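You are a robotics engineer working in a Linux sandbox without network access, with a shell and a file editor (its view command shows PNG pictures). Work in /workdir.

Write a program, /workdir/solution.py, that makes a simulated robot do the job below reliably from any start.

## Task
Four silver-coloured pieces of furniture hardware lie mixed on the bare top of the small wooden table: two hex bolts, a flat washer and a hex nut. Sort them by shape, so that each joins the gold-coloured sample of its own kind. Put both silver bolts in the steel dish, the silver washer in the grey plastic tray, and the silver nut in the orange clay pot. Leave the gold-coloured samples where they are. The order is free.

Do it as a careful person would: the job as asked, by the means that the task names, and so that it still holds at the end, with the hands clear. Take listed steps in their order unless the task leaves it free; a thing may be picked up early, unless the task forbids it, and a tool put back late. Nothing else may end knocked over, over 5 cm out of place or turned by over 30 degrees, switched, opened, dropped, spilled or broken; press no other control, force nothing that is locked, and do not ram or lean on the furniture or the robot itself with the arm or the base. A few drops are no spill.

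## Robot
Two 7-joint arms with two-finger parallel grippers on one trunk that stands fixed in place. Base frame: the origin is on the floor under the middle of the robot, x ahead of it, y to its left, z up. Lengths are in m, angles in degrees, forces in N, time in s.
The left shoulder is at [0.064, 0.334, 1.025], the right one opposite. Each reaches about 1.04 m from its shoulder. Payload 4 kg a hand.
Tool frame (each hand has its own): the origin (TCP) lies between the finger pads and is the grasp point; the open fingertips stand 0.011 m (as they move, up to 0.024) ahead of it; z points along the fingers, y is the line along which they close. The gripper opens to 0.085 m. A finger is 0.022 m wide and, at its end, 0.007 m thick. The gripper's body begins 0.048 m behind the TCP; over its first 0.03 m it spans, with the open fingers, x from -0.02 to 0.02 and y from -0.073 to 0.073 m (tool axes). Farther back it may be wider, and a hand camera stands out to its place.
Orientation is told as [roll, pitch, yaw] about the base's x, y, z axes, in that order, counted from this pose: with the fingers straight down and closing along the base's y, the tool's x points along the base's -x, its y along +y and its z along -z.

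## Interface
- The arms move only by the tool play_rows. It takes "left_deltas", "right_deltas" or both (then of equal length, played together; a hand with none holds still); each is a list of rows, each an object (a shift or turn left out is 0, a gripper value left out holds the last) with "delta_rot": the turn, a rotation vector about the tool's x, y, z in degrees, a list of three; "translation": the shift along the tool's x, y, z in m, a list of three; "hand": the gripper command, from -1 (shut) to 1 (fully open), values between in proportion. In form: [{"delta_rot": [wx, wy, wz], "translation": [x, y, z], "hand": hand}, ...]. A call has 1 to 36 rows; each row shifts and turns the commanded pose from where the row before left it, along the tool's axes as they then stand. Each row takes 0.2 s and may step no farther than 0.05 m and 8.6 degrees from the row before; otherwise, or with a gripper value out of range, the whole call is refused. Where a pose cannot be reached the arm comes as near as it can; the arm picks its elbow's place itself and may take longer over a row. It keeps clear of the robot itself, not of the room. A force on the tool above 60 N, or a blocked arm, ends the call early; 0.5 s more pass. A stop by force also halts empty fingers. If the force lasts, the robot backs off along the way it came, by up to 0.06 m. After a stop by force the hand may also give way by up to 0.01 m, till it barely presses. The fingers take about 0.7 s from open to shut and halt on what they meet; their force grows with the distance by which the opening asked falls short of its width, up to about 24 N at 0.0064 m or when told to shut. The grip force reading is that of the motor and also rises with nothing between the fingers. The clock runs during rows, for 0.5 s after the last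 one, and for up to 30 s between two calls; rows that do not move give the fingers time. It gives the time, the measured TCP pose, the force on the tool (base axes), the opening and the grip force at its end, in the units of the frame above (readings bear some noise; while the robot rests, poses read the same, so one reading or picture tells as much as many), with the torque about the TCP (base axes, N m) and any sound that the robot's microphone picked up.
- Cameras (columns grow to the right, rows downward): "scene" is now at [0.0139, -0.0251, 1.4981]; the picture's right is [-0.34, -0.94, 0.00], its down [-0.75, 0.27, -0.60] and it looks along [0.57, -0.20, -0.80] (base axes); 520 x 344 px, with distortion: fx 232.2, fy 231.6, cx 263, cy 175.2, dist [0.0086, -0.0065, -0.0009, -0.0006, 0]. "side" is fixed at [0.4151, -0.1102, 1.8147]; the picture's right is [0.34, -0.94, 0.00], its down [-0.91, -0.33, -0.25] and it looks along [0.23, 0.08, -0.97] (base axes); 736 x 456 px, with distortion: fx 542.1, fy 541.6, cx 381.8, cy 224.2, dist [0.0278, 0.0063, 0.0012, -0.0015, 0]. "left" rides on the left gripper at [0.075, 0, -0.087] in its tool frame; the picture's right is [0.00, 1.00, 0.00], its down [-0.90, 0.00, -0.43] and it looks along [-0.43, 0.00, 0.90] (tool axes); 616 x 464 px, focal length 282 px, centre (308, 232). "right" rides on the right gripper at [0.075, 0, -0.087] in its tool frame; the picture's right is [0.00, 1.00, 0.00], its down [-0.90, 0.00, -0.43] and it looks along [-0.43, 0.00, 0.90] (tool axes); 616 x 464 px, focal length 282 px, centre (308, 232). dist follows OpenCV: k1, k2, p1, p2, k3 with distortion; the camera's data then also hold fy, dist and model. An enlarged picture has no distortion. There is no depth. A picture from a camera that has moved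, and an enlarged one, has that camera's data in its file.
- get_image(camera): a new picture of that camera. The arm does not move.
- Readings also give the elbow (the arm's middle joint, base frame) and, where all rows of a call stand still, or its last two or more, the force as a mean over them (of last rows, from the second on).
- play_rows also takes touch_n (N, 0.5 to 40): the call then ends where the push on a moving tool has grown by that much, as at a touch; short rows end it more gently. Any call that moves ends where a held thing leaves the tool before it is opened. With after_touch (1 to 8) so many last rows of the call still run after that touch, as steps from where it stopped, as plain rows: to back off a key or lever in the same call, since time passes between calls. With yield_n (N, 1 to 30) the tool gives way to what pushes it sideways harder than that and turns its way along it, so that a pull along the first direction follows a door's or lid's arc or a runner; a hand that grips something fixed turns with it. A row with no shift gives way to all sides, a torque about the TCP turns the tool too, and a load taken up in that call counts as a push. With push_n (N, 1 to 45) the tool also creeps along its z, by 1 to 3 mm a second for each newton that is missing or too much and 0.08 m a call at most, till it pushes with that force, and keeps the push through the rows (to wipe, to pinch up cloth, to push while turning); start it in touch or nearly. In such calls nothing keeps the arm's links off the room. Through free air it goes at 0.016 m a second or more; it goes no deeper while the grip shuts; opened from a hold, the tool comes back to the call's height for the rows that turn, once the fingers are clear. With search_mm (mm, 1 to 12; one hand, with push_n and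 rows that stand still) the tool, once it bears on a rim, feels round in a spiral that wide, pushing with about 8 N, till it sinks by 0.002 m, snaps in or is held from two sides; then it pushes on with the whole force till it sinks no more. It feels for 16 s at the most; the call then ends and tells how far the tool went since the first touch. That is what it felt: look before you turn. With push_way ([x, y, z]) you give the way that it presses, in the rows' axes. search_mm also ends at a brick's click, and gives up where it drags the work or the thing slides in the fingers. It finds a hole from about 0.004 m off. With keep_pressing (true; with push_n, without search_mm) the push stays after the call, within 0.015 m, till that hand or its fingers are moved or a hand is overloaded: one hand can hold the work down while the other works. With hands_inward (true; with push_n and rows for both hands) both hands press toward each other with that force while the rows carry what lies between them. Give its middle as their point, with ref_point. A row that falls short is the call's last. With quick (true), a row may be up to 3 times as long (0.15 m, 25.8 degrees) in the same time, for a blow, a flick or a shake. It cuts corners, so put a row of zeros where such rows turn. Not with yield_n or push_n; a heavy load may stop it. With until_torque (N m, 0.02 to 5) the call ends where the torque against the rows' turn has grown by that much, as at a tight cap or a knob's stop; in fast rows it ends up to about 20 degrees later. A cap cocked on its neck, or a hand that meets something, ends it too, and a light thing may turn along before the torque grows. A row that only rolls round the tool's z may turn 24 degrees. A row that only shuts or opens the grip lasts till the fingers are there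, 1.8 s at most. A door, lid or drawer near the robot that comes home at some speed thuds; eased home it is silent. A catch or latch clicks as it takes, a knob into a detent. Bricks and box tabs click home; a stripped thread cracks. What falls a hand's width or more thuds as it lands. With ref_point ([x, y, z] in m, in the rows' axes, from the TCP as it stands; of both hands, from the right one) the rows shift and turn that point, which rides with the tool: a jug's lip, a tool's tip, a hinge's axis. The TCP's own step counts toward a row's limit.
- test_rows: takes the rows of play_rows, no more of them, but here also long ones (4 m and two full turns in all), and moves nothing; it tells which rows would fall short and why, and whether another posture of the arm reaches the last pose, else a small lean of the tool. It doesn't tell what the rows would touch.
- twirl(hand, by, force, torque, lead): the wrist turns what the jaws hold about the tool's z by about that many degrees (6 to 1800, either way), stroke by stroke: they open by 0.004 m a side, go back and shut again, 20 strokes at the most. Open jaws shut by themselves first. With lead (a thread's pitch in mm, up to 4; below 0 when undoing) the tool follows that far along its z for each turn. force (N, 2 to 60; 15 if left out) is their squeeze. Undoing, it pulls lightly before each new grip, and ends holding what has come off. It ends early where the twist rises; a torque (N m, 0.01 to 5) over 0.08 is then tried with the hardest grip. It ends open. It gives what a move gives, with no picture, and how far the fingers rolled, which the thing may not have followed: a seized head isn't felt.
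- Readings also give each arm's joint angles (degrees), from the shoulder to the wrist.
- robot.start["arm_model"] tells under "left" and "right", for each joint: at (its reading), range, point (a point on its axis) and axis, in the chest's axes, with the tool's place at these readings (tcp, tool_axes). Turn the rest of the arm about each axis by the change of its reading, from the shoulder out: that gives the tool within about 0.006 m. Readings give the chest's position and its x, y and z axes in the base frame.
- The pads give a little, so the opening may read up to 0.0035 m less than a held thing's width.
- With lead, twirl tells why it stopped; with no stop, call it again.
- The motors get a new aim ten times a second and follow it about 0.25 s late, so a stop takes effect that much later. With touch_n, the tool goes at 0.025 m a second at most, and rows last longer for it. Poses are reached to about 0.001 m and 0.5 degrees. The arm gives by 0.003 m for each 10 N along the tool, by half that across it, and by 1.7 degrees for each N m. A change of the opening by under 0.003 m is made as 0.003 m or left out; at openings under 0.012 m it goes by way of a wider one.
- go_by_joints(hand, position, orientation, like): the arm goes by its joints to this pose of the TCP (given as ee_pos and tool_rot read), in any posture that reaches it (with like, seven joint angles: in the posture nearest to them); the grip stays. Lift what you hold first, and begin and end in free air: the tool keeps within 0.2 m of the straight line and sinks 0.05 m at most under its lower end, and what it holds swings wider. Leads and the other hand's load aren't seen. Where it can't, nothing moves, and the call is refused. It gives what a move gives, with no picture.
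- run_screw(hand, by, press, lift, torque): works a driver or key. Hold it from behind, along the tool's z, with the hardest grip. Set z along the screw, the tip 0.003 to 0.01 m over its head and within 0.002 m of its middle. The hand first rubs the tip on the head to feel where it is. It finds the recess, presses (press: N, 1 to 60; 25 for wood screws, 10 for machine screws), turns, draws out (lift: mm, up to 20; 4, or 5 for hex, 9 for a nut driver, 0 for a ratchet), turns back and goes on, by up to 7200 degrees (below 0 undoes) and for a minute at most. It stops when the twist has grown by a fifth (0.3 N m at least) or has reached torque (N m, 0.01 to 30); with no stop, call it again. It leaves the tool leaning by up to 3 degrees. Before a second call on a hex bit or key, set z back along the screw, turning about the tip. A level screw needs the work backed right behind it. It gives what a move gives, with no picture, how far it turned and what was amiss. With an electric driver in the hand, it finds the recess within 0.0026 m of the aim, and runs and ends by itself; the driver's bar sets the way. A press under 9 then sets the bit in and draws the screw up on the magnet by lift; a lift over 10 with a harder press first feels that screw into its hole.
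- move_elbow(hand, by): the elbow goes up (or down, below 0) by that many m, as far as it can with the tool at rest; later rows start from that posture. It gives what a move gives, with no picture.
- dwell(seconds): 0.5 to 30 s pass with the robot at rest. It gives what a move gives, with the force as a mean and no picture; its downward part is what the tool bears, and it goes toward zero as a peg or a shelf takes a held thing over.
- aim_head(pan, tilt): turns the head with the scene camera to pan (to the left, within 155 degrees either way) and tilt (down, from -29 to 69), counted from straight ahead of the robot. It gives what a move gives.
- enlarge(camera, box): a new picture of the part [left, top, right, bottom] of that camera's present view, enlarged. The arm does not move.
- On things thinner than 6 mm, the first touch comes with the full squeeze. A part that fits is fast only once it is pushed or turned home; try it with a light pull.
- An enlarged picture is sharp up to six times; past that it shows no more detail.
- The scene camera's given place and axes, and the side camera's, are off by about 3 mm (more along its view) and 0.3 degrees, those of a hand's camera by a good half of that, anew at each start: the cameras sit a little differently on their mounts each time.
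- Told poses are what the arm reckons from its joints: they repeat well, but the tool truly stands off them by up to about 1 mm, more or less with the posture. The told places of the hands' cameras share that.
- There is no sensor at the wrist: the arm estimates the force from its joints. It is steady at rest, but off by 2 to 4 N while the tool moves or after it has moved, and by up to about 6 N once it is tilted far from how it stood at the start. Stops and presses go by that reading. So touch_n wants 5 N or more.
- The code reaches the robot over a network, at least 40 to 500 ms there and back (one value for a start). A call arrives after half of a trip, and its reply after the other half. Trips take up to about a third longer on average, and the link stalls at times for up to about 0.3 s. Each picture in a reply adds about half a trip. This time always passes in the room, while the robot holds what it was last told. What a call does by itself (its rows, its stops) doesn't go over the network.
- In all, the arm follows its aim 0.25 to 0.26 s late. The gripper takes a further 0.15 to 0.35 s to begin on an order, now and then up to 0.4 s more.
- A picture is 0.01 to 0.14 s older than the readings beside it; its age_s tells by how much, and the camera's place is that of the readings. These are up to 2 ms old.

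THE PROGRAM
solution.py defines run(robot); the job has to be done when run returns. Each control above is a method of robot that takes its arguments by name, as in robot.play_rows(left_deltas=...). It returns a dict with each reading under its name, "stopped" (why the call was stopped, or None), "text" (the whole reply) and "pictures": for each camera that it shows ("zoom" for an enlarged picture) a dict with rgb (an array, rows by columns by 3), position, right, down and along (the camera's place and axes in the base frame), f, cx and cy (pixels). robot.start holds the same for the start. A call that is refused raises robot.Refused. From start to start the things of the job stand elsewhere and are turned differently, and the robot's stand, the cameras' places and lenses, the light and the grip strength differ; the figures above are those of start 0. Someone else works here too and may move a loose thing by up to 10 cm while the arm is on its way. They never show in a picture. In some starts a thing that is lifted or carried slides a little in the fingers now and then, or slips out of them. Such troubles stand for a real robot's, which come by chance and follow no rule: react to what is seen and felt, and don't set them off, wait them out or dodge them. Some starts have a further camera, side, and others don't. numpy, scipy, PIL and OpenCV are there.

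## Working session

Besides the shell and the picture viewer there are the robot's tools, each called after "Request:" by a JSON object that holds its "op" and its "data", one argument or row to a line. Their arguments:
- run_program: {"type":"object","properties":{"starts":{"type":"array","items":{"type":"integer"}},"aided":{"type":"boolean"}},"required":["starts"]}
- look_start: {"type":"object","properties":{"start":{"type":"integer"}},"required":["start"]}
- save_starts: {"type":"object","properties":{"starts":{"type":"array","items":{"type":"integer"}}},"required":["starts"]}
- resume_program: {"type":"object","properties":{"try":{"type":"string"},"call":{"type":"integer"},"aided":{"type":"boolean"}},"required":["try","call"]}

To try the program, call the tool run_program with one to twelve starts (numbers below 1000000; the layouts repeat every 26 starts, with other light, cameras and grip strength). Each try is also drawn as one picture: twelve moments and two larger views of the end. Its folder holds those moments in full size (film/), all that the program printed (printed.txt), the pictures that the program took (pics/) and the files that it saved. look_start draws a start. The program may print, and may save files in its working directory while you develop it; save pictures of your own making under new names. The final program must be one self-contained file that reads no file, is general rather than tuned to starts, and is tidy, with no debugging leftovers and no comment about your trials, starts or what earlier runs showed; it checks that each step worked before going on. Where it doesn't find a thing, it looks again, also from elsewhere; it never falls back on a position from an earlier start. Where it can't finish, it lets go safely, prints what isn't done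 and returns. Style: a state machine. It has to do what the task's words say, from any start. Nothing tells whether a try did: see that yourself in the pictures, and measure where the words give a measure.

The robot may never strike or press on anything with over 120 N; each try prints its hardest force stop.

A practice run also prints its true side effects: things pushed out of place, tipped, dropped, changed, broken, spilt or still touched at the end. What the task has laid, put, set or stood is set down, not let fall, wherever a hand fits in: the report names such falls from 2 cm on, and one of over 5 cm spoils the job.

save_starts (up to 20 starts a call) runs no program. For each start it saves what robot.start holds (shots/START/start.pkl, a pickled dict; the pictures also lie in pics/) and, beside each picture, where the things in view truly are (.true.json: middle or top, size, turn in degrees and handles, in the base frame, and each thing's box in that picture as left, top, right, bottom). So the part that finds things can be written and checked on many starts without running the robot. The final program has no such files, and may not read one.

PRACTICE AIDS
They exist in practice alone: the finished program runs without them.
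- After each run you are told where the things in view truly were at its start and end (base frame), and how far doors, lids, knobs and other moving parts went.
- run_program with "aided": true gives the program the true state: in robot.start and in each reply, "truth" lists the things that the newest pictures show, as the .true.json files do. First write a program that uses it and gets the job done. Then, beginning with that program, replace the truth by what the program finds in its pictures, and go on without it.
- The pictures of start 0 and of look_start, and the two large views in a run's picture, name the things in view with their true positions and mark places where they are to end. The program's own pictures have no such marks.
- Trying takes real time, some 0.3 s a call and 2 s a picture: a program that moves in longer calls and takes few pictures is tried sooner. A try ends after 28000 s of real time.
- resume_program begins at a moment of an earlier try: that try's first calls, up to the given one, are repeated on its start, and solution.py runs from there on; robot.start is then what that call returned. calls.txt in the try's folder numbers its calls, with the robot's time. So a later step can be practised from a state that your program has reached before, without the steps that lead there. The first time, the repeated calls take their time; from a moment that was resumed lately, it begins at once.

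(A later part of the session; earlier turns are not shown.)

```bash
cd /workdir; cat runs/008_start3/trace.txt | cut -c1-260
```

```text
orient t0 cpu0.3 p0 tip [ 0.3901 -0.2452  1.1054] tilt 0 j3 -85 op 0.0851 
make_room t17 cpu0.3 p0 tip [ 0.428  -0.2337  1.1121] tilt 5 j3 -7 op 0.0851 [-66. -20.   1.  70.   1. 110. 144.] [ 8.  5. -7. 85.  1. 85. -1.]
survey t21 cpu0.5 p1 tip [ 0.6727 -0.1148  1.2048] tilt 25 j3 -1 op 0.0851 table [ 0.8  -0.08] pot(0.8322,0.0796,0) dish(0.8319,-0.0606,0) tray(0.8607,-0.2730,180) washer(0.8064,-0.1556,0) nut(0.6346,-0.1077,31) bolt(0.7028,0.0025,5,L42) bolt(0.6408,-0.2365,26
study t27 cpu0.5 p3 tip [ 0.7827 -0.0787  0.9399] tilt 15 j3 -1 op 0.0851 dish(0.8299,-0.0621,0) bolt(0.8302,-0.0616,89,L49)
inspect t32 cpu0.6 p5 tip [ 0.5905 -0.2449  0.8932] tilt 15 j3 0 op 0.0851 bolt(0.6404,-0.2360,270,L48) of 4
approach t40 cpu1.4 p5 tip [ 0.6408 -0.2368  0.8391] tilt 10 j3 -14 op 0.0315 angles [270.   0. -10.] skew 0 cost 0.4 sink 0.0000
take t44 cpu0.0 p6 tip [ 0.6406 -0.2363  0.8054] tilt 10 j3 -14 op 0.0080 
   stop: stopped in row 5 (right hand): the held thing left the tool; the commanded pose is now the F [-1.   0.1  1.1]
carry t46 cpu0.2 p6 tip [ 0.664  -0.2126  0.8195] tilt 9 j3 -14 op 0.0000 
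recover t48 cpu0.1 p6 tip [ 0.664  -0.2126  0.8327] tilt 9 j3 -14 op 0.0129 
survey t54 cpu0.4 p7 tip [ 0.6714 -0.123   1.2052] tilt 25 j3 -6 op 0.0849 table [ 0.8  -0.08] pot(0.8322,0.0796,0) dish(0.8299,-0.0621,0) tray(0.8607,-0.2730,180) washer(0.8064,-0.1556,0) nut(0.6346,-0.1077,31) bolt(0.7028,0.0025,5,L42) bolt(0.6343,-0.2341,26
study t60 cpu0.5 p9 tip [0.7683 0.0453 0.9512] tilt 25 j3 -6 op 0.0849 pot(0.8302,0.0781,0) nut(0.8302,0.0781,0)
inspect t64 cpu0.6 p11 tip [ 0.5868 -0.1259  0.8896] tilt 15 j3 -6 op 0.0849 nut(0.6338,-0.1088,29) of 4
approach t70 cpu2.5 p11 tip [ 0.6385 -0.1055  0.8458] tilt 31 j3 -20 op 0.0400 angles [209.  -6.  30.] skew 0 cost 1.5 sink 0.0000
take t74 cpu0.0 p12 tip [ 0.6387 -0.106   0.8107] tilt 31 j3 -19 op 0.0248 
carry t80 cpu0.1 p12 tip [0.8349 0.0814 0.8903] tilt 34 j3 -3 op 0.0248 
lower t83 cpu0.1 p14 tip [0.8347 0.0814 0.8486] tilt 28 j3 -3 op 0.0248 
let_go t88 cpu0.1 p14 tip [0.8344 0.0815 0.914 ] tilt 37 j3 -3 op 0.0297 
confirm t90 cpu0.4 p16 tip [0.7671 0.0451 0.9522] tilt 25 j3 -3 op 0.0851 pot(0.8294,0.0776,0) nut(0.8294,0.0776,0) nut(0.8183,0.0850,0)
inspect t94 cpu0.5 p18 tip [ 0.6576 -0.0208  0.8944] tilt 15 j3 -4 op 0.0851 bolt(0.7026,0.0014,4,L40) of 3
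approach t99 cpu1.4 p18 tip [0.6987 0.0016 0.8383] tilt 5 j3 3 op 0.0315 angles [184.   0.   5.] skew 0 cost 0.1 sink 0.0000
take t103 cpu0.0 p19 tip [0.6994 0.0017 0.8039] tilt 5 j3 3 op 0.0099 
carry t108 cpu0.2 p19 tip [ 0.8141 -0.0607  0.8466] tilt 17 j3 17 op 0.0097 
lower t111 cpu0.1 p21 tip [ 0.8141 -0.0605  0.8161] tilt 17 j3 17 op 0.0097 
let_go t114 cpu0.1 p21 tip [ 0.8143 -0.0612  0.8666] tilt 17 j3 17 op 0.0168 
confirm t119 cpu0.6 p23 tip [ 0.7828 -0.0785  0.9388] tilt 15 j3 2 op 0.0851 dish(0.8299,-0.0618,0) bolt(0.8302,-0.0613,89,L49) bolt(0.8157,-0.0641,262,L42)
study t123 cpu0.7 p25 tip [ 0.8088 -0.2775  0.9404] tilt 15 j3 4 op 0.0851 tray(0.8594,-0.2717,180) washer(0.8999,-0.2720,0)
inspect t127 cpu0.8 p27 tip [ 0.7566 -0.167   0.8846] tilt 15 j3 2 op 0.0851 washer(0.8054,-0.1567,0) of 2
approach t132 cpu1.1 p27 tip [ 0.8096 -0.1547  0.8409] tilt 10 j3 -2 op 0.0564 angles [210.   0.  10.] skew 0 cost 1.6 sink 0.0000
take t140 cpu0.1 p28 tip [ 0.8091 -0.1547  0.7976] tilt 10 j3 -2 op 0.0564 
recover t142 cpu0.1 p28 tip [ 0.8086 -0.1551  0.8628] tilt 11 j3 -2 op 0.0564 
survey t147 cpu0.5 p29 tip [ 0.6715 -0.1243  1.2067] tilt 25 j3 -0 op 0.0851 table [ 0.8  -0.08] pot(0.8294,0.0776,0) dish(0.8299,-0.0618,0) tray(0.8594,-0.2717,180) bolt(0.6343,-0.2341,263,L51) washer(0.8054,-0.1567,0)
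inspect t153 cpu0.6 p31 tip [ 0.6006 -0.2621  0.898 ] tilt 10 j3 -7 op 0.0851 bolt(0.6342,-0.2346,265,L50) of 2
approach t159 cpu1.8 p31 tip [ 0.6347 -0.2364  0.8389] tilt 5 j3 -12 op 0.0324 angles [265.   0.  -5.] skew 0 cost 0.3 sink 0.0000
take t164 cpu0.1 p32 tip [ 0.634  -0.2368  0.8039] tilt 5 j3 -11 op 0.0076 
carry t168 cpu0.3 p32 tip [ 0.8529 -0.0598  0.8452] tilt 22 j3 -11 op 0.0076 
lower t170 cpu0.1 p34 tip [ 0.8538 -0.0594  0.8224] tilt 21 j3 -11 op 0.0076 
let_go t174 cpu0.1 p34 tip [ 0.8536 -0.0599  0.8642] tilt 22 j3 -11 op 0.0147 
confirm t179 cpu0.5 p36 tip [ 0.7824 -0.0789  0.9396] tilt 15 j3 -7 op 0.0851 dish(0.8301,-0.0618,0) bolt(0.8304,-0.0613,89,L49) bolt(0.8160,-0.0641,262,L42) bolt(0.8528,-0.0562,277,L52)
inspect t182 cpu0.7 p38 tip [ 0.764  -0.1446  0.8893] tilt 10 j3 1 op 0.0851 washer(0.8057,-0.1563,0) of 1
approach t188 cpu1.2 p38 tip [ 0.8091 -0.155   0.8406] tilt 10 j3 -9 op 0.0564 angles [210.   0.  10.] skew 0 cost 1.6 sink 0.0000
   stop: stopped in row 9 (right hand): the force on the tool changed by as much as was asked; the  F [-1.8  0.8  2.8]
take t200 cpu0.1 p39 tip [ 0.8099 -0.1542  0.8046] tilt 10 j3 -8 op 0.0000 
recover t206 cpu0.1 p39 tip [ 0.8085 -0.1553  0.8605] tilt 11 j3 -8 op 0.0129 
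survey t211 cpu0.5 p40 tip [ 0.6714 -0.1244  1.2057] tilt 25 j3 -7 op 0.0851 table [ 0.8  -0.08] pot(0.8294,0.0776,0) dish(0.8301,-0.0618,0) tray(0.8594,-0.2717,180) washer(0.8057,-0.1563,0)
inspect t217 cpu0.8 p42 tip [ 0.7599 -0.1528  0.8875] tilt 14 j3 -0 op 0.0851 washer(0.8138,-0.1661,0) of 1
approach t223 cpu1.1 p42 tip [ 0.8171 -0.1629  0.839 ] tilt 13 j3 -14 op 0.0564 angles [230.   0.  12.] skew 0 cost 2.2 sink 0.0000
   stop: stopped in row 9 (right hand): the force on the tool changed by as much as was asked; the  F [-3.   0.4  3.4]
take t234 cpu0.1 p43 tip [ 0.8171 -0.1627  0.8048] tilt 12 j3 -14 op 0.0000 
recover t242 cpu0.1 p43 tip [ 0.8171 -0.1638  0.8621] tilt 14 j3 -14 op 0.0129 
survey t248 cpu0.6 p44 tip [ 0.6717 -0.1254  1.2057] tilt 25 j3 -7 op 0.0851 table [ 0.8  -0.08] pot(0.8294,0.0776,0) dish(0.8301,-0.0618,0) tray(0.8594,-0.2717,180) washer(0.8138,-0.1661,0)
inspect t254 cpu0.9 p46 tip [ 0.7599 -0.1935  0.8787] tilt 22 j3 -11 op 0.0851 washer(0.8237,-0.1737,0) of 1
approach t260 cpu1.0 p46 tip [ 0.8275 -0.1703  0.8487] tilt 16 j3 -15 op 0.0492 angles [230.   0.  16.] skew 0 cost 5.1 sink 0.0000
   stop: stopped in row 9 (right hand): the force on the tool changed by as much as was asked; the  F [-2.1  0.1  3.7]
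   stop: stopped in row 1 (right hand): the held thing left the tool; the commanded pose is now the F [-2.1  0.5  2.2]
take t271 cpu0.1 p47 tip [ 0.8282 -0.17    0.8059] tilt 16 j3 -15 op 0.0000 
recover t274 cpu0.1 p47 tip [ 0.8284 -0.1703  0.8673] tilt 17 j3 -15 op 0.0129 
survey t280 cpu0.6 p48 tip [ 0.6718 -0.1238  1.2056] tilt 25 j3 -7 op 0.0851 table [ 0.8  -0.08] pot(0.8294,0.0776,0) dish(0.8301,-0.0618,0) tray(0.8594,-0.2717,180) washer(0.8237,-0.1737,0)
inspect t286 cpu0.9 p50 tip [ 0.763  -0.1995  0.875 ] tilt 27 j3 -12 op 0.0851 washer(0.8313,-0.1777,0) of 1
approach t292 cpu0.8 p50 tip [ 0.8356 -0.172   0.849 ] tilt 21 j3 -20 op 0.0564 angles [240.   0.  20.] skew 0 cost 8.0 sink 0.0000
take t301 cpu0.1 p51 tip [ 0.8356 -0.1721  0.7999] tilt 20 j3 -20 op 0.0568 
recover t303 cpu0.1 p51 tip [ 0.8351 -0.1724  0.8645] tilt 21 j3 -20 op 0.0564 
survey t309 cpu0.5 p52 tip [ 0.6719 -0.1245  1.206 ] tilt 25 j3 -9 op 0.0851 table [ 0.8  -0.08] pot(0.8294,0.0776,0) dish(0.8301,-0.0618,0) tray(0.8594,-0.2717,180) washer(0.8313,-0.1777,0)
inspect t315 cpu0.8 p54 tip [ 0.7769 -0.2028  0.8787] tilt 22 j3 -13 op 0.0851 washer(0.8314,-0.1777,0) of 1
approach t320 cpu0.7 p54 tip [ 0.8355 -0.1717  0.8496] tilt 21 j3 -22 op 0.0564 angles [240.   0.  20.] skew 0 cost 8.0 sink 0.0000
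   stop: stopped in row 9 (right hand): the force on the tool changed by as much as was asked; the  F [-0.6  0.8  2.6]
take t332 cpu0.1 p55 tip [ 0.8365 -0.1717  0.8068] tilt 20 j3 -22 op 0.0000 
recover t339 cpu0.1 p55 tip [ 0.8353 -0.1712  0.8674] tilt 21 j3 -22 op 0.0129 
survey t345 cpu0.5 p56 tip [ 0.6714 -0.1235  1.2056] tilt 25 j3 -11 op 0.0851 table [ 0.8  -0.08] pot(0.8294,0.0776,0) dish(0.8301,-0.0618,0) tray(0.8594,-0.2717,180) washer(0.8314,-0.1777,0)
inspect t351 cpu0.8 p58 tip [ 0.7706 -0.2026  0.8754] tilt 27 j3 -14 op 0.0851 washer(0.8389,-0.1795,0) of 1
approach t351 cpu0.1 p58 tip [ 0.7706 -0.2026  0.8754] tilt 27 j3 -14 op 0.0851 angles [240.   0.  20.] skew 0 cost 8.0 sink 0.0000
recover t351 cpu0.1 p58 tip [ 0.7706 -0.2026  0.8754] tilt 27 j3 -14 op 0.0851 
survey t358 cpu0.6 p59 tip [ 0.6715 -0.1242  1.2053] tilt 25 j3 -12 op 0.0851 table [ 0.8  -0.08] pot(0.8294,0.0776,0) dish(0.8301,-0.0618,0) tray(0.8594,-0.2717,180) washer(0.8389,-0.1795,0)
inspect t363 cpu0.9 p61 tip [ 0.7897 -0.1892  0.8844] tilt 15 j3 -8 op 0.0851 washer(0.8387,-0.1792,0) of 1
approach t363 cpu0.1 p61 tip [ 0.7897 -0.1892  0.8844] tilt 15 j3 -8 op 0.0851 angles [240.   0.  20.] skew 0 cost 8.0 sink 0.0000
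recover t363 cpu0.1 p61 tip [ 0.7897 -0.1892  0.8844] tilt 15 j3 -8 op 0.0851 
survey t370 cpu0.6 p62 tip [ 0.6722 -0.1243  1.2051] tilt 25 j3 -10 op 0.0851 table [ 0.8  -0.08] pot(0.8294,0.0776,0) dish(0.8301,-0.0618,0) tray(0.8594,-0.2717,180) washer(0.8387,-0.1792,0)
inspect t375 cpu0.9 p64 tip [ 0.7895 -0.1896  0.8841] tilt 15 j3 -8 op 0.0851 washer(0.8385,-0.1796,0) of 1
approach t375 cpu0.1 p64 tip [ 0.7895 -0.1896  0.8841] tilt 15 j3 -8 op 0.0851 angles [240.   0.  20.] skew 0 cost 8.0 sink 0.0000
recover t375 cpu0.1 p64 tip [ 0.7895 -0.1896  0.8841] tilt 15 j3 -8 op 0.0851 
survey t382 cpu0.5 p65 tip [ 0.6722 -0.1235  1.205 ] tilt 25 j3 -10 op 0.0851 table [ 0.8  -0.08] pot(0.8294,0.0776,0) dish(0.8301,-0.0618,0) tray(0.8594,-0.2717,180) washer(0.8385,-0.1796,0)
inspect t387 cpu0.8 p67 tip [ 0.7895 -0.1896  0.8841] tilt 15 j3 -7 op 0.0851 washer(0.8387,-0.1792,0) of 1
approach t387 cpu0.1 p67 tip [ 0.7895 -0.1896  0.8841] tilt 15 j3 -7 op 0.0851 angles [240.   0.  20.] skew 0 cost 8.0 sink 0.0000
recover t387 cpu0.1 p67 tip [ 0.7895 -0.1896  0.8841] tilt 15 j3 -7 op 0.0851 
survey t394 cpu0.6 p68 tip [ 0.6716 -0.1238  1.2052] tilt 25 j3 -11 op 0.0851 table [ 0.8  -0.08] pot(0.8294,0.0776,0) dish(0.8301,-0.0618,0) tray(0.8594,-0.2717,180) washer(0.8387,-0.1792,0)
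inspect t399 cpu0.8 p70 tip [ 0.7891 -0.1891  0.8836] tilt 15 j3 -7 op 0.0851 washer(0.8387,-0.1793,0) of 1
approach t399 cpu0.1 p70 tip [ 0.7891 -0.1891  0.8836] tilt 15 j3 -7 op 0.0851 angles [240.   0.  20.] skew 0 cost 8.0 sink 0.0000
recover t399 cpu0.1 p70 tip [ 0.7891 -0.1891  0.8836] tilt 15 j3 -7 op 0.0851 
survey t406 cpu0.6 p71 tip [ 0.672  -0.1244  1.2048] tilt 25 j3 -10 op 0.0851 table [ 0.8  -0.08] pot(0.8294,0.0776,0) dish(0.8301,-0.0618,0) tray(0.8594,-0.2717,180) washer(0.8387,-0.1793,0)
inspect t411 cpu0.9 p73 tip [ 0.7891 -0.1892  0.8843] tilt 15 j3 -8 op 0.0851 washer(0.8387,-0.1793,0) of 1
approach t411 cpu0.1 p73 tip [ 0.7891 -0.1892  0.8843] tilt 15 j3 -8 op 0.0851 angles [240.   0.  20.] skew 0 cost 8.0 sink 0.0000
recover t411 cpu0.1 p73 tip [ 0.7891 -0.1892  0.8843] tilt 15 j3 -8 op 0.0851 
survey t418 cpu0.6 p74 tip [ 0.6725 -0.1241  1.2049] tilt 25 j3 -11 op 0.0851 table [ 0.8  -0.08] pot(0.8294,0.0776,0) dish(0.8301,-0.0618,0) tray(0.8594,-0.2717,180) washer(0.8387,-0.1793,0)
inspect t424 cpu0.9 p76 tip [ 0.7894 -0.1891  0.8837] tilt 15 j3 -7 op 0.0851 washer(0.8388,-0.1794,0) of 1
approach t424 cpu0.1 p76 tip [ 0.7894 -0.1891  0.8837] tilt 15 j3 -7 op 0.0851 angles [240.   0.  20.] skew 0 cost 8.0 sink 0.0000
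recover t424 cpu0.1 p76 tip [ 0.7894 -0.1891  0.8837] tilt 15 j3 -7 op 0.0851 
finish t430 cpu0.1 p76 tip [ 0.6819 -0.1208  1.1559] tilt 25 j3 -12 op 0.0851 
```

```bash
cd /workdir && cat runs/008_start19/trace.txt | cut -c1-260 | head -70; echo; cat runs/008_start4/trace.txt | cut -c1-260
```

```text
orient t0 cpu0.3 p0 tip [ 0.3758 -0.0204  1.0451] tilt 0 j3 -1 op 0.0853 
make_room t11 cpu0.3 p0 tip [ 0.3503 -0.0845  1.1119] tilt 5 j3 7 op 0.0853 [ 18. -30.   0.  85.   0. 110. 149.] [46.  5.  7. 85. -1. 85.  1.]
survey t14 cpu0.5 p1 tip [0.4289 0.0954 1.2154] tilt 20 j3 -3 op 0.0853 table [0.505 0.175] pot(0.4740,0.3639,0) dish(0.4742,0.2251,0) tray(0.5033,0.0121,0) washer(0.4607,0.1300,0) nut(0.4340,-0.0784,350) bolt(0.5479,0.3644,259,L40) bolt(0.2719,0.1330,305,L50)
study t20 cpu0.5 p3 tip [0.436  0.3006 0.9504] tilt 25 j3 -6 op 0.0853 pot(0.4710,0.3616,0) nut(0.4710,0.3616,0)
inspect t25 cpu0.8 p5 tip [ 0.3922 -0.1071  0.8899] tilt 15 j3 1 op 0.0853 nut(0.4325,-0.0806,349) of 4
approach t34 cpu2.8 p5 tip [ 0.4328 -0.0786  0.8476] tilt 21 j3 -26 op 0.0403 angles [289.  -6.  20.] skew 0 cost 1.6 sink 0.0000
take t38 cpu0.0 p6 tip [ 0.4325 -0.079   0.809 ] tilt 21 j3 -25 op 0.0244 
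   stop: stopped in row 16 (right hand): the held thing left the tool; the commanded pose is now th F [-2.  -0.5 -0.9]
carry t42 cpu0.2 p6 tip [0.3046 0.0041 0.8249] tilt 17 j3 -23 op 0.0000 
recover t44 cpu0.1 p6 tip [0.3048 0.0037 0.8349] tilt 17 j3 -23 op 0.0127 
survey t83 cpu3.2 p14 tip [0.6271 0.3186 0.8765] tilt 30 j3 0 op 0.0853 table [0.505 0.175] pot(0.4710,0.3616,0) dish(0.4742,0.2251,0) tray(0.5030,0.0121,180) washer(0.4607,0.1300,0) bolt(0.5479,0.3644,259,L40) bolt(0.2719,0.1330,305,L50) washer(0.3053,-0.0564
confirm t87 cpu0.4 p16 tip [0.4376 0.3015 0.9515] tilt 25 j3 -2 op 0.0853 pot(0.4710,0.3619,0) nut(0.4710,0.3619,0)
recover t87 cpu0.1 p16 tip [0.4376 0.3015 0.9515] tilt 25 j3 -2 op 0.0853 
survey t126 cpu3.3 p24 tip [0.6292 0.3184 0.8764] tilt 30 j3 8 op 0.0853 table [0.505 0.175] pot(0.4710,0.3619,0) dish(0.4742,0.2251,0) tray(0.5025,0.0118,180) washer(0.4607,0.1300,0) bolt(0.5479,0.3644,259,L40) bolt(0.2719,0.1330,305,L50) washer(0.3053,-0.056
study t132 cpu0.7 p26 tip [ 0.4616 -0.0212  0.9404] tilt 15 j3 10 op 0.0853 tray(0.5018,0.0116,180) washer(0.5420,0.0116,0)
inspect t136 cpu0.7 p28 tip [ 0.272  -0.0947  0.8845] tilt 15 j3 4 op 0.0853 nut(0.3074,-0.0552,338) of 4
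approach t143 cpu3.5 p28 tip [ 0.31   -0.054   0.8437] tilt 21 j3 25 op 0.0400 angles [217.   6.  20.] skew 0 cost 0.9 sink 0.0000
take t148 cpu0.1 p29 tip [ 0.3102 -0.0543  0.8089] tilt 21 j3 27 op 0.0247 
carry t156 cpu0.2 p29 tip [0.4745 0.3626 0.8909] tilt 28 j3 -8 op 0.0244 
lower t160 cpu0.1 p31 tip [0.4742 0.3624 0.8407] tilt 16 j3 -7 op 0.0244 
let_go t166 cpu0.1 p31 tip [0.4745 0.3625 0.9101] tilt 32 j3 -7 op 0.0299 
confirm t169 cpu0.6 p33 tip [0.4386 0.3013 0.9515] tilt 25 j3 -9 op 0.0848 pot(0.4735,0.3611,0) nut(0.4735,0.3611,0) nut(0.4777,0.3589,0)
study t173 cpu0.5 p35 tip [0.4443 0.1824 0.9385] tilt 15 j3 -8 op 0.0848 dish(0.4712,0.2216,0) bolt(0.4720,0.2221,88,L49)
inspect t177 cpu0.6 p37 tip [0.252  0.0863 0.8932] tilt 15 j3 -13 op 0.0848 bolt(0.2685,0.1328,128,L50) of 3
approach t184 cpu1.8 p37 tip [0.2697 0.1328 0.8391] tilt 10 j3 -23 op 0.0317 angles [308.   0. -10.] skew 0 cost 0.3 sink 0.0000
take t190 cpu0.1 p38 tip [0.2702 0.1336 0.8049] tilt 10 j3 -22 op 0.0075 
carry t198 cpu0.3 p38 tip [0.4519 0.2228 0.8477] tilt 0 j3 24 op 0.0075 
lower t202 cpu0.1 p40 tip [0.4518 0.2233 0.8174] tilt 0 j3 23 op 0.0075 
let_go t207 cpu0.1 p40 tip [0.4522 0.2231 0.8609] tilt 0 j3 24 op 0.0143 
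confirm t213 cpu0.4 p42 tip [0.444  0.1827 0.9384] tilt 15 j3 -6 op 0.0853 dish(0.4710,0.2216,0) bolt(0.4717,0.2221,88,L49) bolt(0.4595,0.2281,90,L51)
inspect t216 cpu0.8 p44 tip [0.4281 0.0909 0.8846] tilt 15 j3 -5 op 0.0853 washer(0.4593,0.1288,0) of 2
approach t221 cpu1.3 p44 tip [0.4604 0.1284 0.8342] tilt 0 j3 -7 op 0.0564 angles [240.   0.   0.] skew 0 cost 0.0 sink 0.0000
   stop: stopped in row 9 (right hand): the force on the tool changed by as much as was asked; the  F [-1.1  0.8  0.7]
take t229 cpu0.1 p45 tip [0.4605 0.1284 0.7993] tilt 0 j3 -7 op 0.0393 
   stop: stopped in row 13 (right hand): the held thing left the tool; the commanded pose is now th F [-1.7  1.6 -0.5]
carry t232 cpu0.2 p45 tip [0.4694 0.08   0.8491] tilt 0 j3 8 op 0.0273 
recover t233 cpu0.1 p45 tip [0.4689 0.0799 0.8638] tilt 0 j3 8 op 0.0000 
recover t234 cpu0.1 p45 tip [0.4689 0.0799 0.8639] tilt 0 j3 8 op 0.0127 
survey t240 cpu0.5 p46 tip [0.4382 0.0993 1.216 ] tilt 20 j3 -4 op 0.0853 table [0.505 0.175] pot(0.4735,0.3611,0) dish(0.4710,0.2216,0) tray(0.5018,0.0116,180) bolt(0.5479,0.3644,259,L40) washer(0.4744,0.1176,0)
inspect t246 cpu0.6 p48 tip [0.5211 0.3039 0.9034] tilt 27 j3 -10 op 0.0853 bolt(0.5459,0.3600,254,L40) of 2
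approach t246 cpu0.3 p48 tip [0.5211 0.3039 0.9034] tilt 27 j3 -10 op 0.0853 angles [240.   0.   0.] skew -254 cost 0.0 sink 0.0000
recover t246 cpu0.1 p48 tip [0.5211 0.3039 0.9034] tilt 27 j3 -10 op 0.0853 
survey t252 cpu0.5 p49 tip [0.4384 0.1    1.2155] tilt 20 j3 -4 op 0.0853 table [0.505 0.175] pot(0.4735,0.3611,0) dish(0.4710,0.2216,0) tray(0.5018,0.0116,180) washer(0.4744,0.1176,0) bolt(0.5459,0.3600,254,L40)
inspect t258 cpu0.7 p51 tip [0.5343 0.2968 0.8947] tilt 28 j3 -12 op 0.0853 bolt(0.5460,0.3597,253,L40) of 2
approach t258 cpu0.3 p51 tip [0.5343 0.2968 0.8947] tilt 28 j3 -12 op 0.0853 angles [240.   0.   0.] skew -253 cost 0.0 sink 0.0000
recover t258 cpu0.1 p51 tip [0.5343 0.2968 0.8947] tilt 28 j3 -12 op 0.0853 
survey t264 cpu0.5 p52 tip [0.4384 0.1001 1.2157] tilt 20 j3 -5 op 0.0853 table [0.505 0.175] pot(0.4735,0.3611,0) dish(0.4710,0.2216,0) tray(0.5018,0.0116,180) washer(0.4744,0.1176,0) bolt(0.5460,0.3597,253,L40)
inspect t269 cpu0.9 p54 tip [0.4552 0.0761 0.8869] tilt 14 j3 -7 op 0.0853 washer(0.4737,0.1168,0) of 2
approach t274 cpu1.4 p54 tip [0.473  0.1173 0.8334] tilt 0 j3 -3 op 0.0559 angles [240.   0.   0.] skew 0 cost 0.0 sink 0.0000
   stop: stopped in row 8 (right hand): the force on the tool changed by as much as was asked; the  F [-0.9 -0.4  0.8]
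take t282 cpu0.1 p55 tip [0.4733 0.1174 0.7993] tilt 0 j3 -3 op 0.0393 
carry t289 cpu0.2 p55 tip [0.481  0.0127 0.8187] tilt 0 j3 33 op 0.0393 
lower t290 cpu0.1 p57 tip [0.4811 0.0123 0.8072] tilt 0 j3 33 op 0.0393 
let_go t293 cpu0.1 p57 tip [0.4812 0.0126 0.8334] tilt 0 j3 35 op 0.0460 
confirm t300 cpu0.6 p59 tip [ 0.4607 -0.0198  0.9401] tilt 15 j3 -19 op 0.0853 tray(0.5018,0.0113,180) washer(0.5420,0.0114,0) washer(0.4866,0.0174,0)
inspect t306 cpu0.6 p61 tip [0.5097 0.292  0.9055] tilt 36 j3 -25 op 0.0853 bolt(0.5460,0.3606,254,L40) of 1
approach t306 cpu0.3 p61 tip [0.5097 0.292  0.9055] tilt 36 j3 -25 op 0.0853 
recover t306 cpu0.1 p61 tip [0.5097 0.292  0.9055] tilt 36 j3 -25 op 0.0853 
survey t314 cpu0.5 p62 tip [0.4382 0.1012 1.2154] tilt 20 j3 -14 op 0.0853 table [0.505 0.175] pot(0.4735,0.3611,0) dish(0.4710,0.2216,0) tray(0.5018,0.0113,180) bolt(0.5460,0.3606,254,L40)
inspect t320 cpu0.6 p64 tip [0.523  0.2901 0.892 ] tilt 36 j3 -24 op 0.0853 bolt(0.5458,0.3599,253,L40) of 1
approach t320 cpu0.3 p64 tip [0.523  0.2901 0.892 ] tilt 36 j3 -24 op 0.0853 
recover t320 cpu0.1 p64 tip [0.523  0.2901 0.892 ] tilt 36 j3 -24 op 0.0853 
survey t327 cpu0.5 p65 tip [0.4381 0.1003 1.2153] tilt 20 j3 -14 op 0.0853 table [0.505 0.175] pot(0.4735,0.3611,0) dish(0.4710,0.2216,0) tray(0.5018,0.0113,180) bolt(0.5458,0.3599,253,L40)
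inspect t333 cpu0.6 p67 tip [0.5636 0.2914 0.8761] tilt 31 j3 -34 op 0.0853 bolt(0.5442,0.3600,254,L40) of 1
approach t333 cpu0.3 p67 tip [0.5636 0.2914 0.8761] tilt 31 j3 -34 op 0.0853 
recover t333 cpu0.1 p67 tip [0.5636 0.2914 0.8761] tilt 31 j3 -34 op 0.0853 
survey t343 cpu0.5 p68 tip [0.438  0.1012 1.2152] tilt 20 j3 -13 op 0.0853 table [0.505 0.175] pot(0.4735,0.3611,0) dish(0.4710,0.2216,0) tray(0.5018,0.0113,180) bolt(0.5442,0.3600,254,L40)
inspect t349 cpu0.6 p70 tip [0.521  0.3065 0.9016] tilt 22 j3 -16 op 0.0853 bolt(0.5457,0.3595,255,L40) of 1
approach t349 cpu0.3 p70 tip [0.521  0.3065 0.9016] tilt 22 j3 -16 op 0.0853 
recover t349 cpu0.1 p70 tip [0.521  0.3065 0.9016] tilt 22 j3 -16 op 0.0853 

orient t0 cpu0.3 p0 tip [ 0.404  -0.2198  1.1095] tilt 0 j3 -80 op 0.0851 
make_room t11 cpu0.3 p0 tip [ 0.4215 -0.2126  1.1116] tilt 5 j3 -4 op 0.0851 [ -70.  -30.   20.   85.   -0.  110. -122.] [14.  5. -4. 85.  0. 85. -0.]
survey t22 cpu1.4 p3 tip [ 0.5686 -0.2356  1.0735] tilt 15 j3 3 op 0.0851 table [ 0.745 -0.075] pot(0.6835,0.1100,0) dish(0.6835,-0.0289,0) tray(0.7133,-0.2410,180) washer(0.5850,-0.1203,0) bolt(0.5829,0.1799,112,L47) bolt(0.5237,-0.0370,337,L51) nut(0.5213,-0
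study t28 cpu0.4 p5 tip [0.6397 0.0797 0.962 ] tilt 15 j3 -4 op 0.0851 pot(0.6837,0.1087,0) nut(0.6837,0.1087,0)
inspect t35 cpu0.6 p7 tip [ 0.4713 -0.3273  0.8904] tilt 15 j3 5 op 0.0851 nut(0.5204,-0.3269,355) of 4
approach t41 cpu2.6 p7 tip [ 0.5237 -0.3275  0.8442] tilt 21 j3 16 op 0.0400 angles [175.   6.  20.] skew 0 cost 0.9 sink 0.0000
take t46 cpu0.0 p8 tip [ 0.5237 -0.3276  0.81  ] tilt 21 j3 16 op 0.0243 
carry t54 cpu0.2 p8 tip [0.6848 0.11   0.8918] tilt 15 j3 -1 op 0.0243 
lower t58 cpu0.1 p10 tip [0.6844 0.1097 0.8383] tilt 9 j3 -1 op 0.0243 
let_go t62 cpu0.1 p10 tip [0.6844 0.1098 0.9101] tilt 21 j3 -2 op 0.0291 
confirm t65 cpu0.3 p12 tip [0.6398 0.08   0.9629] tilt 15 j3 -2 op 0.0851 pot(0.6837,0.1087,0) nut(0.6837,0.1087,0) nut(0.6800,0.0982,0)
study t68 cpu0.4 p14 tip [ 0.6357 -0.0524  0.9394] tilt 15 j3 -1 op 0.0851 dish(0.6835,-0.0309,0) bolt(0.6840,-0.0308,89,L48)
inspect t72 cpu0.4 p16 tip [ 0.4804 -0.0656  0.8942] tilt 15 j3 -3 op 0.0851 bolt(0.5226,-0.0373,165,L49) of 3
approach t78 cpu1.4 p16 tip [ 0.5222 -0.0379  0.8399] tilt 10 j3 14 op 0.0317 angles [165.   0.  10.] skew 0 cost 0.2 sink 0.0000
take t84 cpu0.0 p17 tip [ 0.5226 -0.0377  0.8068] tilt 10 j3 14 op 0.0080 
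carry t89 cpu0.2 p17 tip [ 0.6613 -0.0286  0.8478] tilt 0 j3 -16 op 0.0077 
lower t92 cpu0.1 p19 tip [ 0.6616 -0.0284  0.8182] tilt 0 j3 -15 op 0.0077 
let_go t95 cpu0.1 p19 tip [ 0.6617 -0.0276  0.862 ] tilt 0 j3 -15 op 0.0154 
confirm t100 cpu0.4 p21 tip [ 0.6354 -0.052   0.9399] tilt 15 j3 -4 op 0.0851 dish(0.6835,-0.0309,0) bolt(0.6840,-0.0308,89,L48) bolt(0.6685,-0.0261,100,L51)
study t105 cpu0.5 p23 tip [ 0.6618 -0.248   0.9417] tilt 15 j3 1 op 0.0851 tray(0.7133,-0.2405,180) washer(0.7536,-0.2406,0)
inspect t109 cpu0.5 p25 tip [ 0.5372 -0.1401  0.8853] tilt 15 j3 -4 op 0.0851 washer(0.5856,-0.1208,0) of 2
approach t113 cpu1.1 p25 tip [ 0.5852 -0.1211  0.8343] tilt 0 j3 -2 op 0.0563 angles [200.   0.   0.] skew 0 cost 0.0 sink 0.0000
take t120 cpu0.0 p26 tip [ 0.5854 -0.1212  0.7955] tilt 0 j3 -1 op 0.0570 
recover t122 cpu0.1 p26 tip [ 0.5855 -0.1207  0.8532] tilt 0 j3 -1 op 0.0563 
survey t127 cpu0.5 p27 tip [ 0.6511 -0.1085  1.2159] tilt 20 j3 -1 op 0.0851 table [ 0.745 -0.075] pot(0.6837,0.1087,0) dish(0.6835,-0.0309,0) tray(0.7133,-0.2405,180) bolt(0.5829,0.1799,112,L47) washer(0.5856,-0.1208,0)
inspect t134 cpu0.6 p29 tip [0.5436 0.1436 0.8936] tilt 15 j3 -7 op 0.0851 bolt(0.5856,0.1774,111,L40) of 2
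approach t144 cpu2.1 p29 tip [0.5844 0.1743 0.8396] tilt 10 j3 11 op 0.0317 angles [111.   0. -10.] skew 0 cost 0.7 sink 0.0000
   stop: stopped in row 1 (right hand): the held thing left the tool; the commanded pose is now the F [0.  1.8 0.9]
take t150 cpu0.1 p30 tip [0.5858 0.1749 0.8117] tilt 10 j3 11 op 0.0000 
recover t152 cpu0.1 p30 tip [0.5863 0.1746 0.8524] tilt 10 j3 11 op 0.0128 
survey t159 cpu0.5 p31 tip [ 0.6525 -0.1097  1.2156] tilt 20 j3 1 op 0.0851 table [ 0.745 -0.075] pot(0.6837,0.1087,0) dish(0.6835,-0.0309,0) tray(0.7133,-0.2405,180) washer(0.5856,-0.1208,0) bolt(0.5856,0.1774,111,L40)
inspect t164 cpu0.8 p33 tip [ 0.5583 -0.1547  0.8882] tilt 10 j3 -9 op 0.0851 washer(0.5860,-0.1210,0) of 2
approach t170 cpu1.4 p33 tip [ 0.5858 -0.121   0.8336] tilt 0 j3 4 op 0.0563 angles [200.   0.   0.] skew 0 cost 0.0 sink 0.0000
   stop: stopped in row 8 (right hand): the force on the tool changed by as much as was asked; the  F [0.  2.4 1.3]
take t177 cpu0.1 p34 tip [ 0.5865 -0.121   0.799 ] tilt 0 j3 3 op 0.0390 
   stop: stopped in row 2 (right hand): the held thing left the tool; the commanded pose is now the F [-1.9  0.1 -0.3]
carry t178 cpu0.2 p34 tip [ 0.5858 -0.1213  0.8117] tilt 0 j3 3 op 0.0000 
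recover t180 cpu0.1 p34 tip [ 0.5852 -0.1211  0.831 ] tilt 0 j3 3 op 0.0128 
survey t186 cpu0.5 p35 tip [ 0.6518 -0.1092  1.2156] tilt 20 j3 3 op 0.0851 table [ 0.745 -0.075] pot(0.6837,0.1087,0) dish(0.6835,-0.0309,0) tray(0.7133,-0.2405,180) bolt(0.5856,0.1774,111,L40) washer(0.5849,-0.1119,0)
inspect t192 cpu0.8 p37 tip [0.559  0.1324 0.8921] tilt 18 j3 -8 op 0.0851 bolt(0.5731,0.1765,119,L42) of 2
approach t200 cpu2.0 p37 tip [0.5744 0.1751 0.8401] tilt 10 j3 13 op 0.0320 angles [119.   0. -10.] skew 0 cost 0.6 sink 0.0000
take t204 cpu0.1 p38 tip [0.5741 0.1742 0.8049] tilt 10 j3 13 op 0.0093 
carry t209 cpu0.3 p38 tip [ 0.7074 -0.0376  0.8476] tilt 0 j3 22 op 0.0093 
lower t211 cpu0.1 p40 tip [ 0.7079 -0.0372  0.8191] tilt 0 j3 22 op 0.0093 
let_go t215 cpu0.1 p40 tip [ 0.7072 -0.0372  0.8625] tilt 0 j3 22 op 0.0160 
confirm t222 cpu0.6 p42 tip [ 0.6367 -0.052   0.9395] tilt 15 j3 1 op 0.0848 dish(0.6835,-0.0311,0) bolt(0.6840,-0.0311,89,L48) bolt(0.6685,-0.0264,100,L51) bolt(0.7093,-0.0339,83,L41)
inspect t226 cpu0.6 p44 tip [ 0.5399 -0.1151  0.8886] tilt 14 j3 8 op 0.0848 washer(0.5857,-0.1123,0) of 1
approach t231 cpu1.3 p44 tip [ 0.5854 -0.1119  0.8355] tilt 0 j3 2 op 0.0560 angles [200.   0.   0.] skew 0 cost 0.0 sink 0.0000
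   stop: stopped in row 9 (right hand): the force on the tool changed by as much as was asked; the  F [-0.2  0.5  1.2]
take t239 cpu0.1 p45 tip [ 0.5865 -0.1123  0.7992] tilt 0 j3 2 op 0.0387 
carry t245 cpu0.2 p45 tip [ 0.6943 -0.2406  0.8183] tilt 0 j3 35 op 0.0387 
lower t246 cpu0.1 p47 tip [ 0.6939 -0.2405  0.8075] tilt 0 j3 34 op 0.0387 
let_go t250 cpu0.1 p47 tip [ 0.6945 -0.2405  0.8503] tilt 0 j3 35 op 0.0461 
confirm t258 cpu0.8 p49 tip [ 0.6624 -0.2485  0.9399] tilt 15 j3 -16 op 0.0851 tray(0.7133,-0.2405,180) washer(0.7536,-0.2406,0) washer(0.6939,-0.2427,0)
survey t263 cpu0.5 p50 tip [ 0.6528 -0.11    1.2155] tilt 20 j3 -19 op 0.0851 table [ 0.745 -0.075] pot(0.6837,0.1087,0) dish(0.6835,-0.0311,0) tray(0.7133,-0.2405,180)
finish t263 cpu0.0 p50 tip [ 0.6528 -0.11    1.2155] tilt 20 j3 -19 op 0.0851 
```

```bash
cd /workdir && ls runs/008_start4 runs/008_start4/film; grep -n "" runs/008_start4/calls.txt | sed -n 66,90p | cut -c1-250; python3 - <<'E'
import json,glob
f=sorted(glob.glob('shots/3/pics/*true.json'))[0]
print(open(f).read()[:2500])
E
```

```text
runs/008_start4:
calls.txt
film
film.png
log.pkl
pics
printed.txt
solution.py
trace.txt

runs/008_start4/film:
00_0s.png
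01_28s.png
02_41s.png
03_59s.png
04_78s.png
05_95s.png
06_108s.png
07_133s.png
08_165s.png
09_200s.png
10_223s.png
11_263s.png
66:66 115.6 s play_rows
67:67 118.0 s play_rows
68:68 118.8 s play_rows
69:69 119.6 s play_rows
70:70 120.4 s play_rows
71:71 122.4 s play_rows
72:72 127.3 s play_rows
73:73 127.4 s get_image
74:74 133.4 s play_rows
75:75 134.2 s play_rows
76:76 134.3 s get_image
77:77 134.7 s enlarge
78:78 143.2 s play_rows
79:79 144.0 s play_rows
80:80 144.1 s get_image
81:81 146.6 s play_rows
82:82 147.4 s play_rows
83:83 149.5 s play_rows
84:84 150.7 s play_rows
85:85 152.3 s play_rows
86:86 159.2 s play_rows
87:87 159.3 s get_image
88:88 164.5 s play_rows
89:89 164.6 s get_image
90:90 165.1 s enlarge
{"time_s": 0.0, "things": [{"name": "hex bolt", "centre": [0.703, 0.003, 0.81], "size": [0.042, 0.022, 0.02], "yaw": -177.0, "tilt": 0, "foot_top_z": [0.8, 0.82], "box": [223, 299, 236, 322]}, {"name": "steel parts dish", "centre": [0.83, -0.06, 0.816], "size": [0.11, 0.107, 0.031], "yaw": -90.0, "tilt": 0, "foot_top_z": [0.8, 0.831], "box": [182, 342, 229, 389]}, {"name": "hex bolt", "centre": [0.641, -0.235, 0.808], "size": [0.051, 0.018, 0.017], "yaw": 91.0, "tilt": 0, "foot_top_z": [0.8, 0.817], "box": [64, 276, 100, 287]}, {"name": "flat washer", "centre": [0.806, -0.155, 0.801], "size": [0.04, 0.038, 0.003], "yaw": 40.0, "tilt": 0, "foot_top_z": [0.8, 0.803]}, {"name": "mini paint tray", "centre": [0.86, -0.27, 0.817], "size": [0.124, 0.188, 0.034], "yaw": -90.0, "tilt": 0, "foot_top_z": [0.8, 0.834], "box": [43, 333, 126, 372]}, {"name": "hex nut", "centre": [0.634, -0.108, 0.806], "size": [0.028, 0.024, 0.013], "yaw": 149.0, "tilt": 0, "foot_top_z": [0.8, 0.813], "box": [147, 269, 167, 285]}, {"name": "clay pot", "centre": [0.83, 0.08, 0.839], "size": [0.086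, 0.086, 0.078], "yaw": -90.0, "tilt": 0, "foot_top_z": [0.8, 0.878], "box": [246, 347, 295, 409]}, {"name": "furnace service switch", "centre": [0.312, 0.315, 0.865], "handles": [[0.304, 0.315, 0.869]], "moves": "turns", "axis": [0.0, 1.0, 0.0], "pivot": [0.324, 0.315, 0.86], "now": 25.0, "shut_open": [-25.0, 25.0], "box": [464, 25, 492, 52]}, {"name": "furnace mode dial", "centre": [0.35, 0.46, 0.86], "handles": [[0.342, 0.46, 0.86]], "moves": "turns", "axis": [1.0, 0.0, 0.0], "pivot": [0.36, 0.46, 0.86], "now": 0.0, "shut_open": [0.0, 120.0], "box": [570, 67, 616, 93]}]}
```

View /workdir/runs/008_start19/film.png

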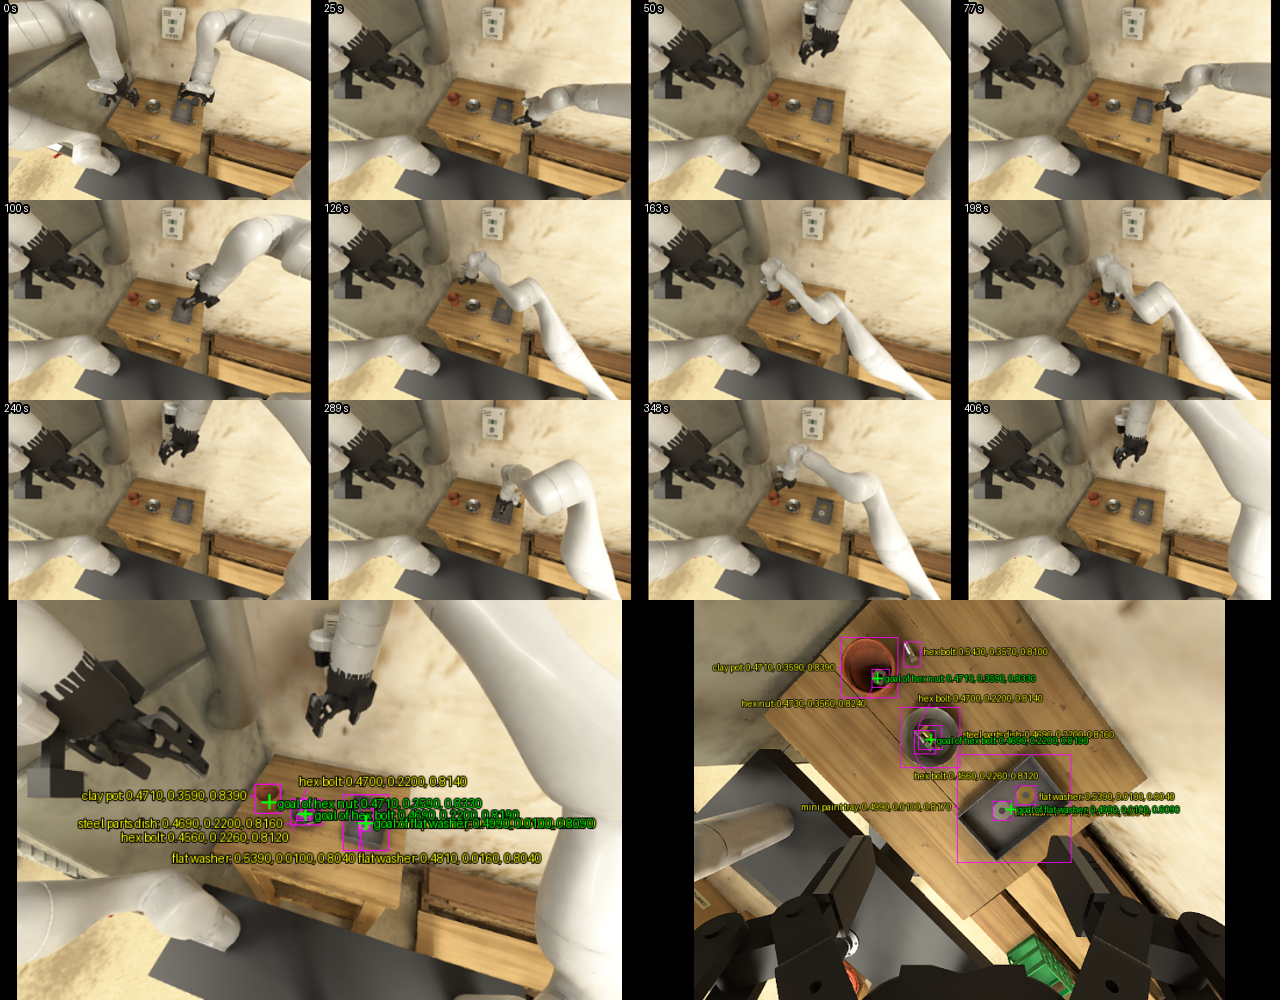

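```bash
cd /workdir && cat show.py && cat offline.py && cat ed.py && rm -f v/a.png && OMP_NUM_THREADS=1 python3 show.py 8s4:27,28,29,35,36,37
```

```text
import sys,glob,pickle,cv2,numpy as np
from lib import grid
def folder(run):
    r,_,n=str(run).partition('s'); return glob.glob(f'/workdir/runs/{int(r):03d}_start{n or "*"}')[0]
def log(run): return pickle.load(open(folder(run)+'/log.pkl','rb'))
def pic(e): return {**e['picture'],'rgb':cv2.imdecode(e['picture']['rgb'],1)}
if __name__=='__main__':
    ims=[]
    for a in sys.argv[1:]:
        r,idx=a.split(':'); L=log(r)
        for i in map(int,idx.split(',')):
            im=cv2.resize(pic(L[i])['rgb'][...,::-1],(385,290),interpolation=cv2.INTER_AREA); cv2.putText(im,f"{r}:{i} {L[i]['state']}",(4,16),0,.55,(0,255,255),1); ims.append(im)
    cv2.imwrite('/workdir/v/a.png',grid(ims,min(4,len(ims))))
import sys,time
from lib import load,truth,grid
exec(''.join(open(f'src/{f}.py').read() for f in ['a_geometry','b_vision','c_motion','d_plan']))
STAND={2:(0,-.05),7:(0,-.05),11:(0,-.05),3:(.05,0),13:(.1,0),12:(-.2,.3),16:(-.25,.25),19:(-.25,.25),21:(-.25,.25)}
NAMES={'clay pot':'pot','steel parts dish':'dish','mini paint tray':'tray','hex bolt':'bolt','hex nut':'nut','flat washer':'washer'}
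def true_table(n): return np.array([.75,-.08])+STAND.get(n%26,(0,0))
def true_world(n):
    w=World(true_table(n))
    for t in truth(n):
        k=NAMES.get(t['name'])
        if not k: continue
        th=Thing(k,np.array(t['centre'][:2]),(t['yaw']+(90 if k=='tray' else 180))*DEG,t['size'][0])
        if k in FLOOR: w.vessels[k]=th
        elif t['foot_top_z'][0]<.802: w.parts.append(th)
    for p,v in VESSEL_FOR.items():
        V=w.vessels[v]; V.contents=[Thing(p,V.xy+([.04,0] if v=='tray' else 0),np.pi/2,base=FLOOR[v])]
    return w
class R: pass
def go(arm,poses):
    for p in poses: arm.joints=arm.inverse(arm.joints,p)
    arm.pose=poses[-1]
if __name__=='__main__':
  for n in map(int,sys.argv[1:]):
    r=R(); r.start=load(n); arm=Arm(r,'right'); w=true_world(n)
    arm.joints=np.radians([20,5,0,90,0,80,0]); t,a,_,_=arm.forward(arm.joints); arm.pose=arm.pose_from(t,a)
    for part in list(w.parts):
        t0=time.time()
        for v in itertools.islice(viewpoints(arm,w,part.middle(),.22),8):
            P=plan_travel(arm,w,v,hand_points(.085),.03,tries=6)
            if P is not None: go(arm,P); break
        else: print('NO VIEW')
        gs=ranked_grips(arm,w,part); t1=time.time()
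        for i,g in enumerate(gs[:20]):
            P=plan_travel(arm,w,g.pose,hand_points(g.opening),.02)
            if P is not None:
                P=np.vstack([P,arm.leaned_clear(between([P[-1],g.pose]),w,hand_points(g.opening))])
                if arm.can_follow(P,w,hand_points(g.opening)): go(arm,P); break
        else: print(n,part.kind,'NO GRIP',len(gs)); continue
        w.parts=[p for p in w.parts if p is not part]
        shape=g.loaded_hand()
        V=w.vessels[VESSEL_FOR[part.kind]]
        for j,(c,p) in enumerate(set_downs(arm,w,w.relief(),g)):
            P=plan_travel(arm,w,p,shape,.015,[v for v in w.vessels.values() if v is not V])
            if P is not None:
                P=np.vstack([P,arm.leaned_clear(between([P[-1],p]),w,shape)])
                if arm.can_follow(P,w,shape): go(arm,P); break
        else: print(n,part.kind,'NO DROP'); continue
        m=carried(p,g.in_hand(part.middle())[None])[0]
        if i or j or g.cost>1 or part.kind=='nut' or m[2]>.826: print(n,part.kind,'#%d'%i,'rel',round(wrap(g.angles[0]-part.yaw)/DEG),np.round(g.angles[1:]/DEG),'op%.0f c%.1f'%(g.opening*1000,g.cost),'| #%d'%j,'fall %.0f'%((m[2]-TOP-FLOOR[V.kind]-HEIGHT[part.kind]/2)*1000),np.round((m[:2]-V.xy)*1000),'tilt %.0f'%(norm(p[3:5])/DEG),'t %.1f %.1f'%(t1-t0,time.time()-t1))

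def sub(f,a,b):
    s=open(f).read(); assert s.count(a)==1,(f,a,s.count(a)); open(f,'w').write(s.replace(a,b))
def cut(f,a,b,new):
    s=open(f).read(); i=s.index(a); j=s.index(b,i) if b else len(s); open(f,'w').write(s[:i]+new+s[j:])
G,V,M,P,S=['src/%s.py'%n for n in ('a_geometry','b_vision','c_motion','d_plan','e_machine')]
```

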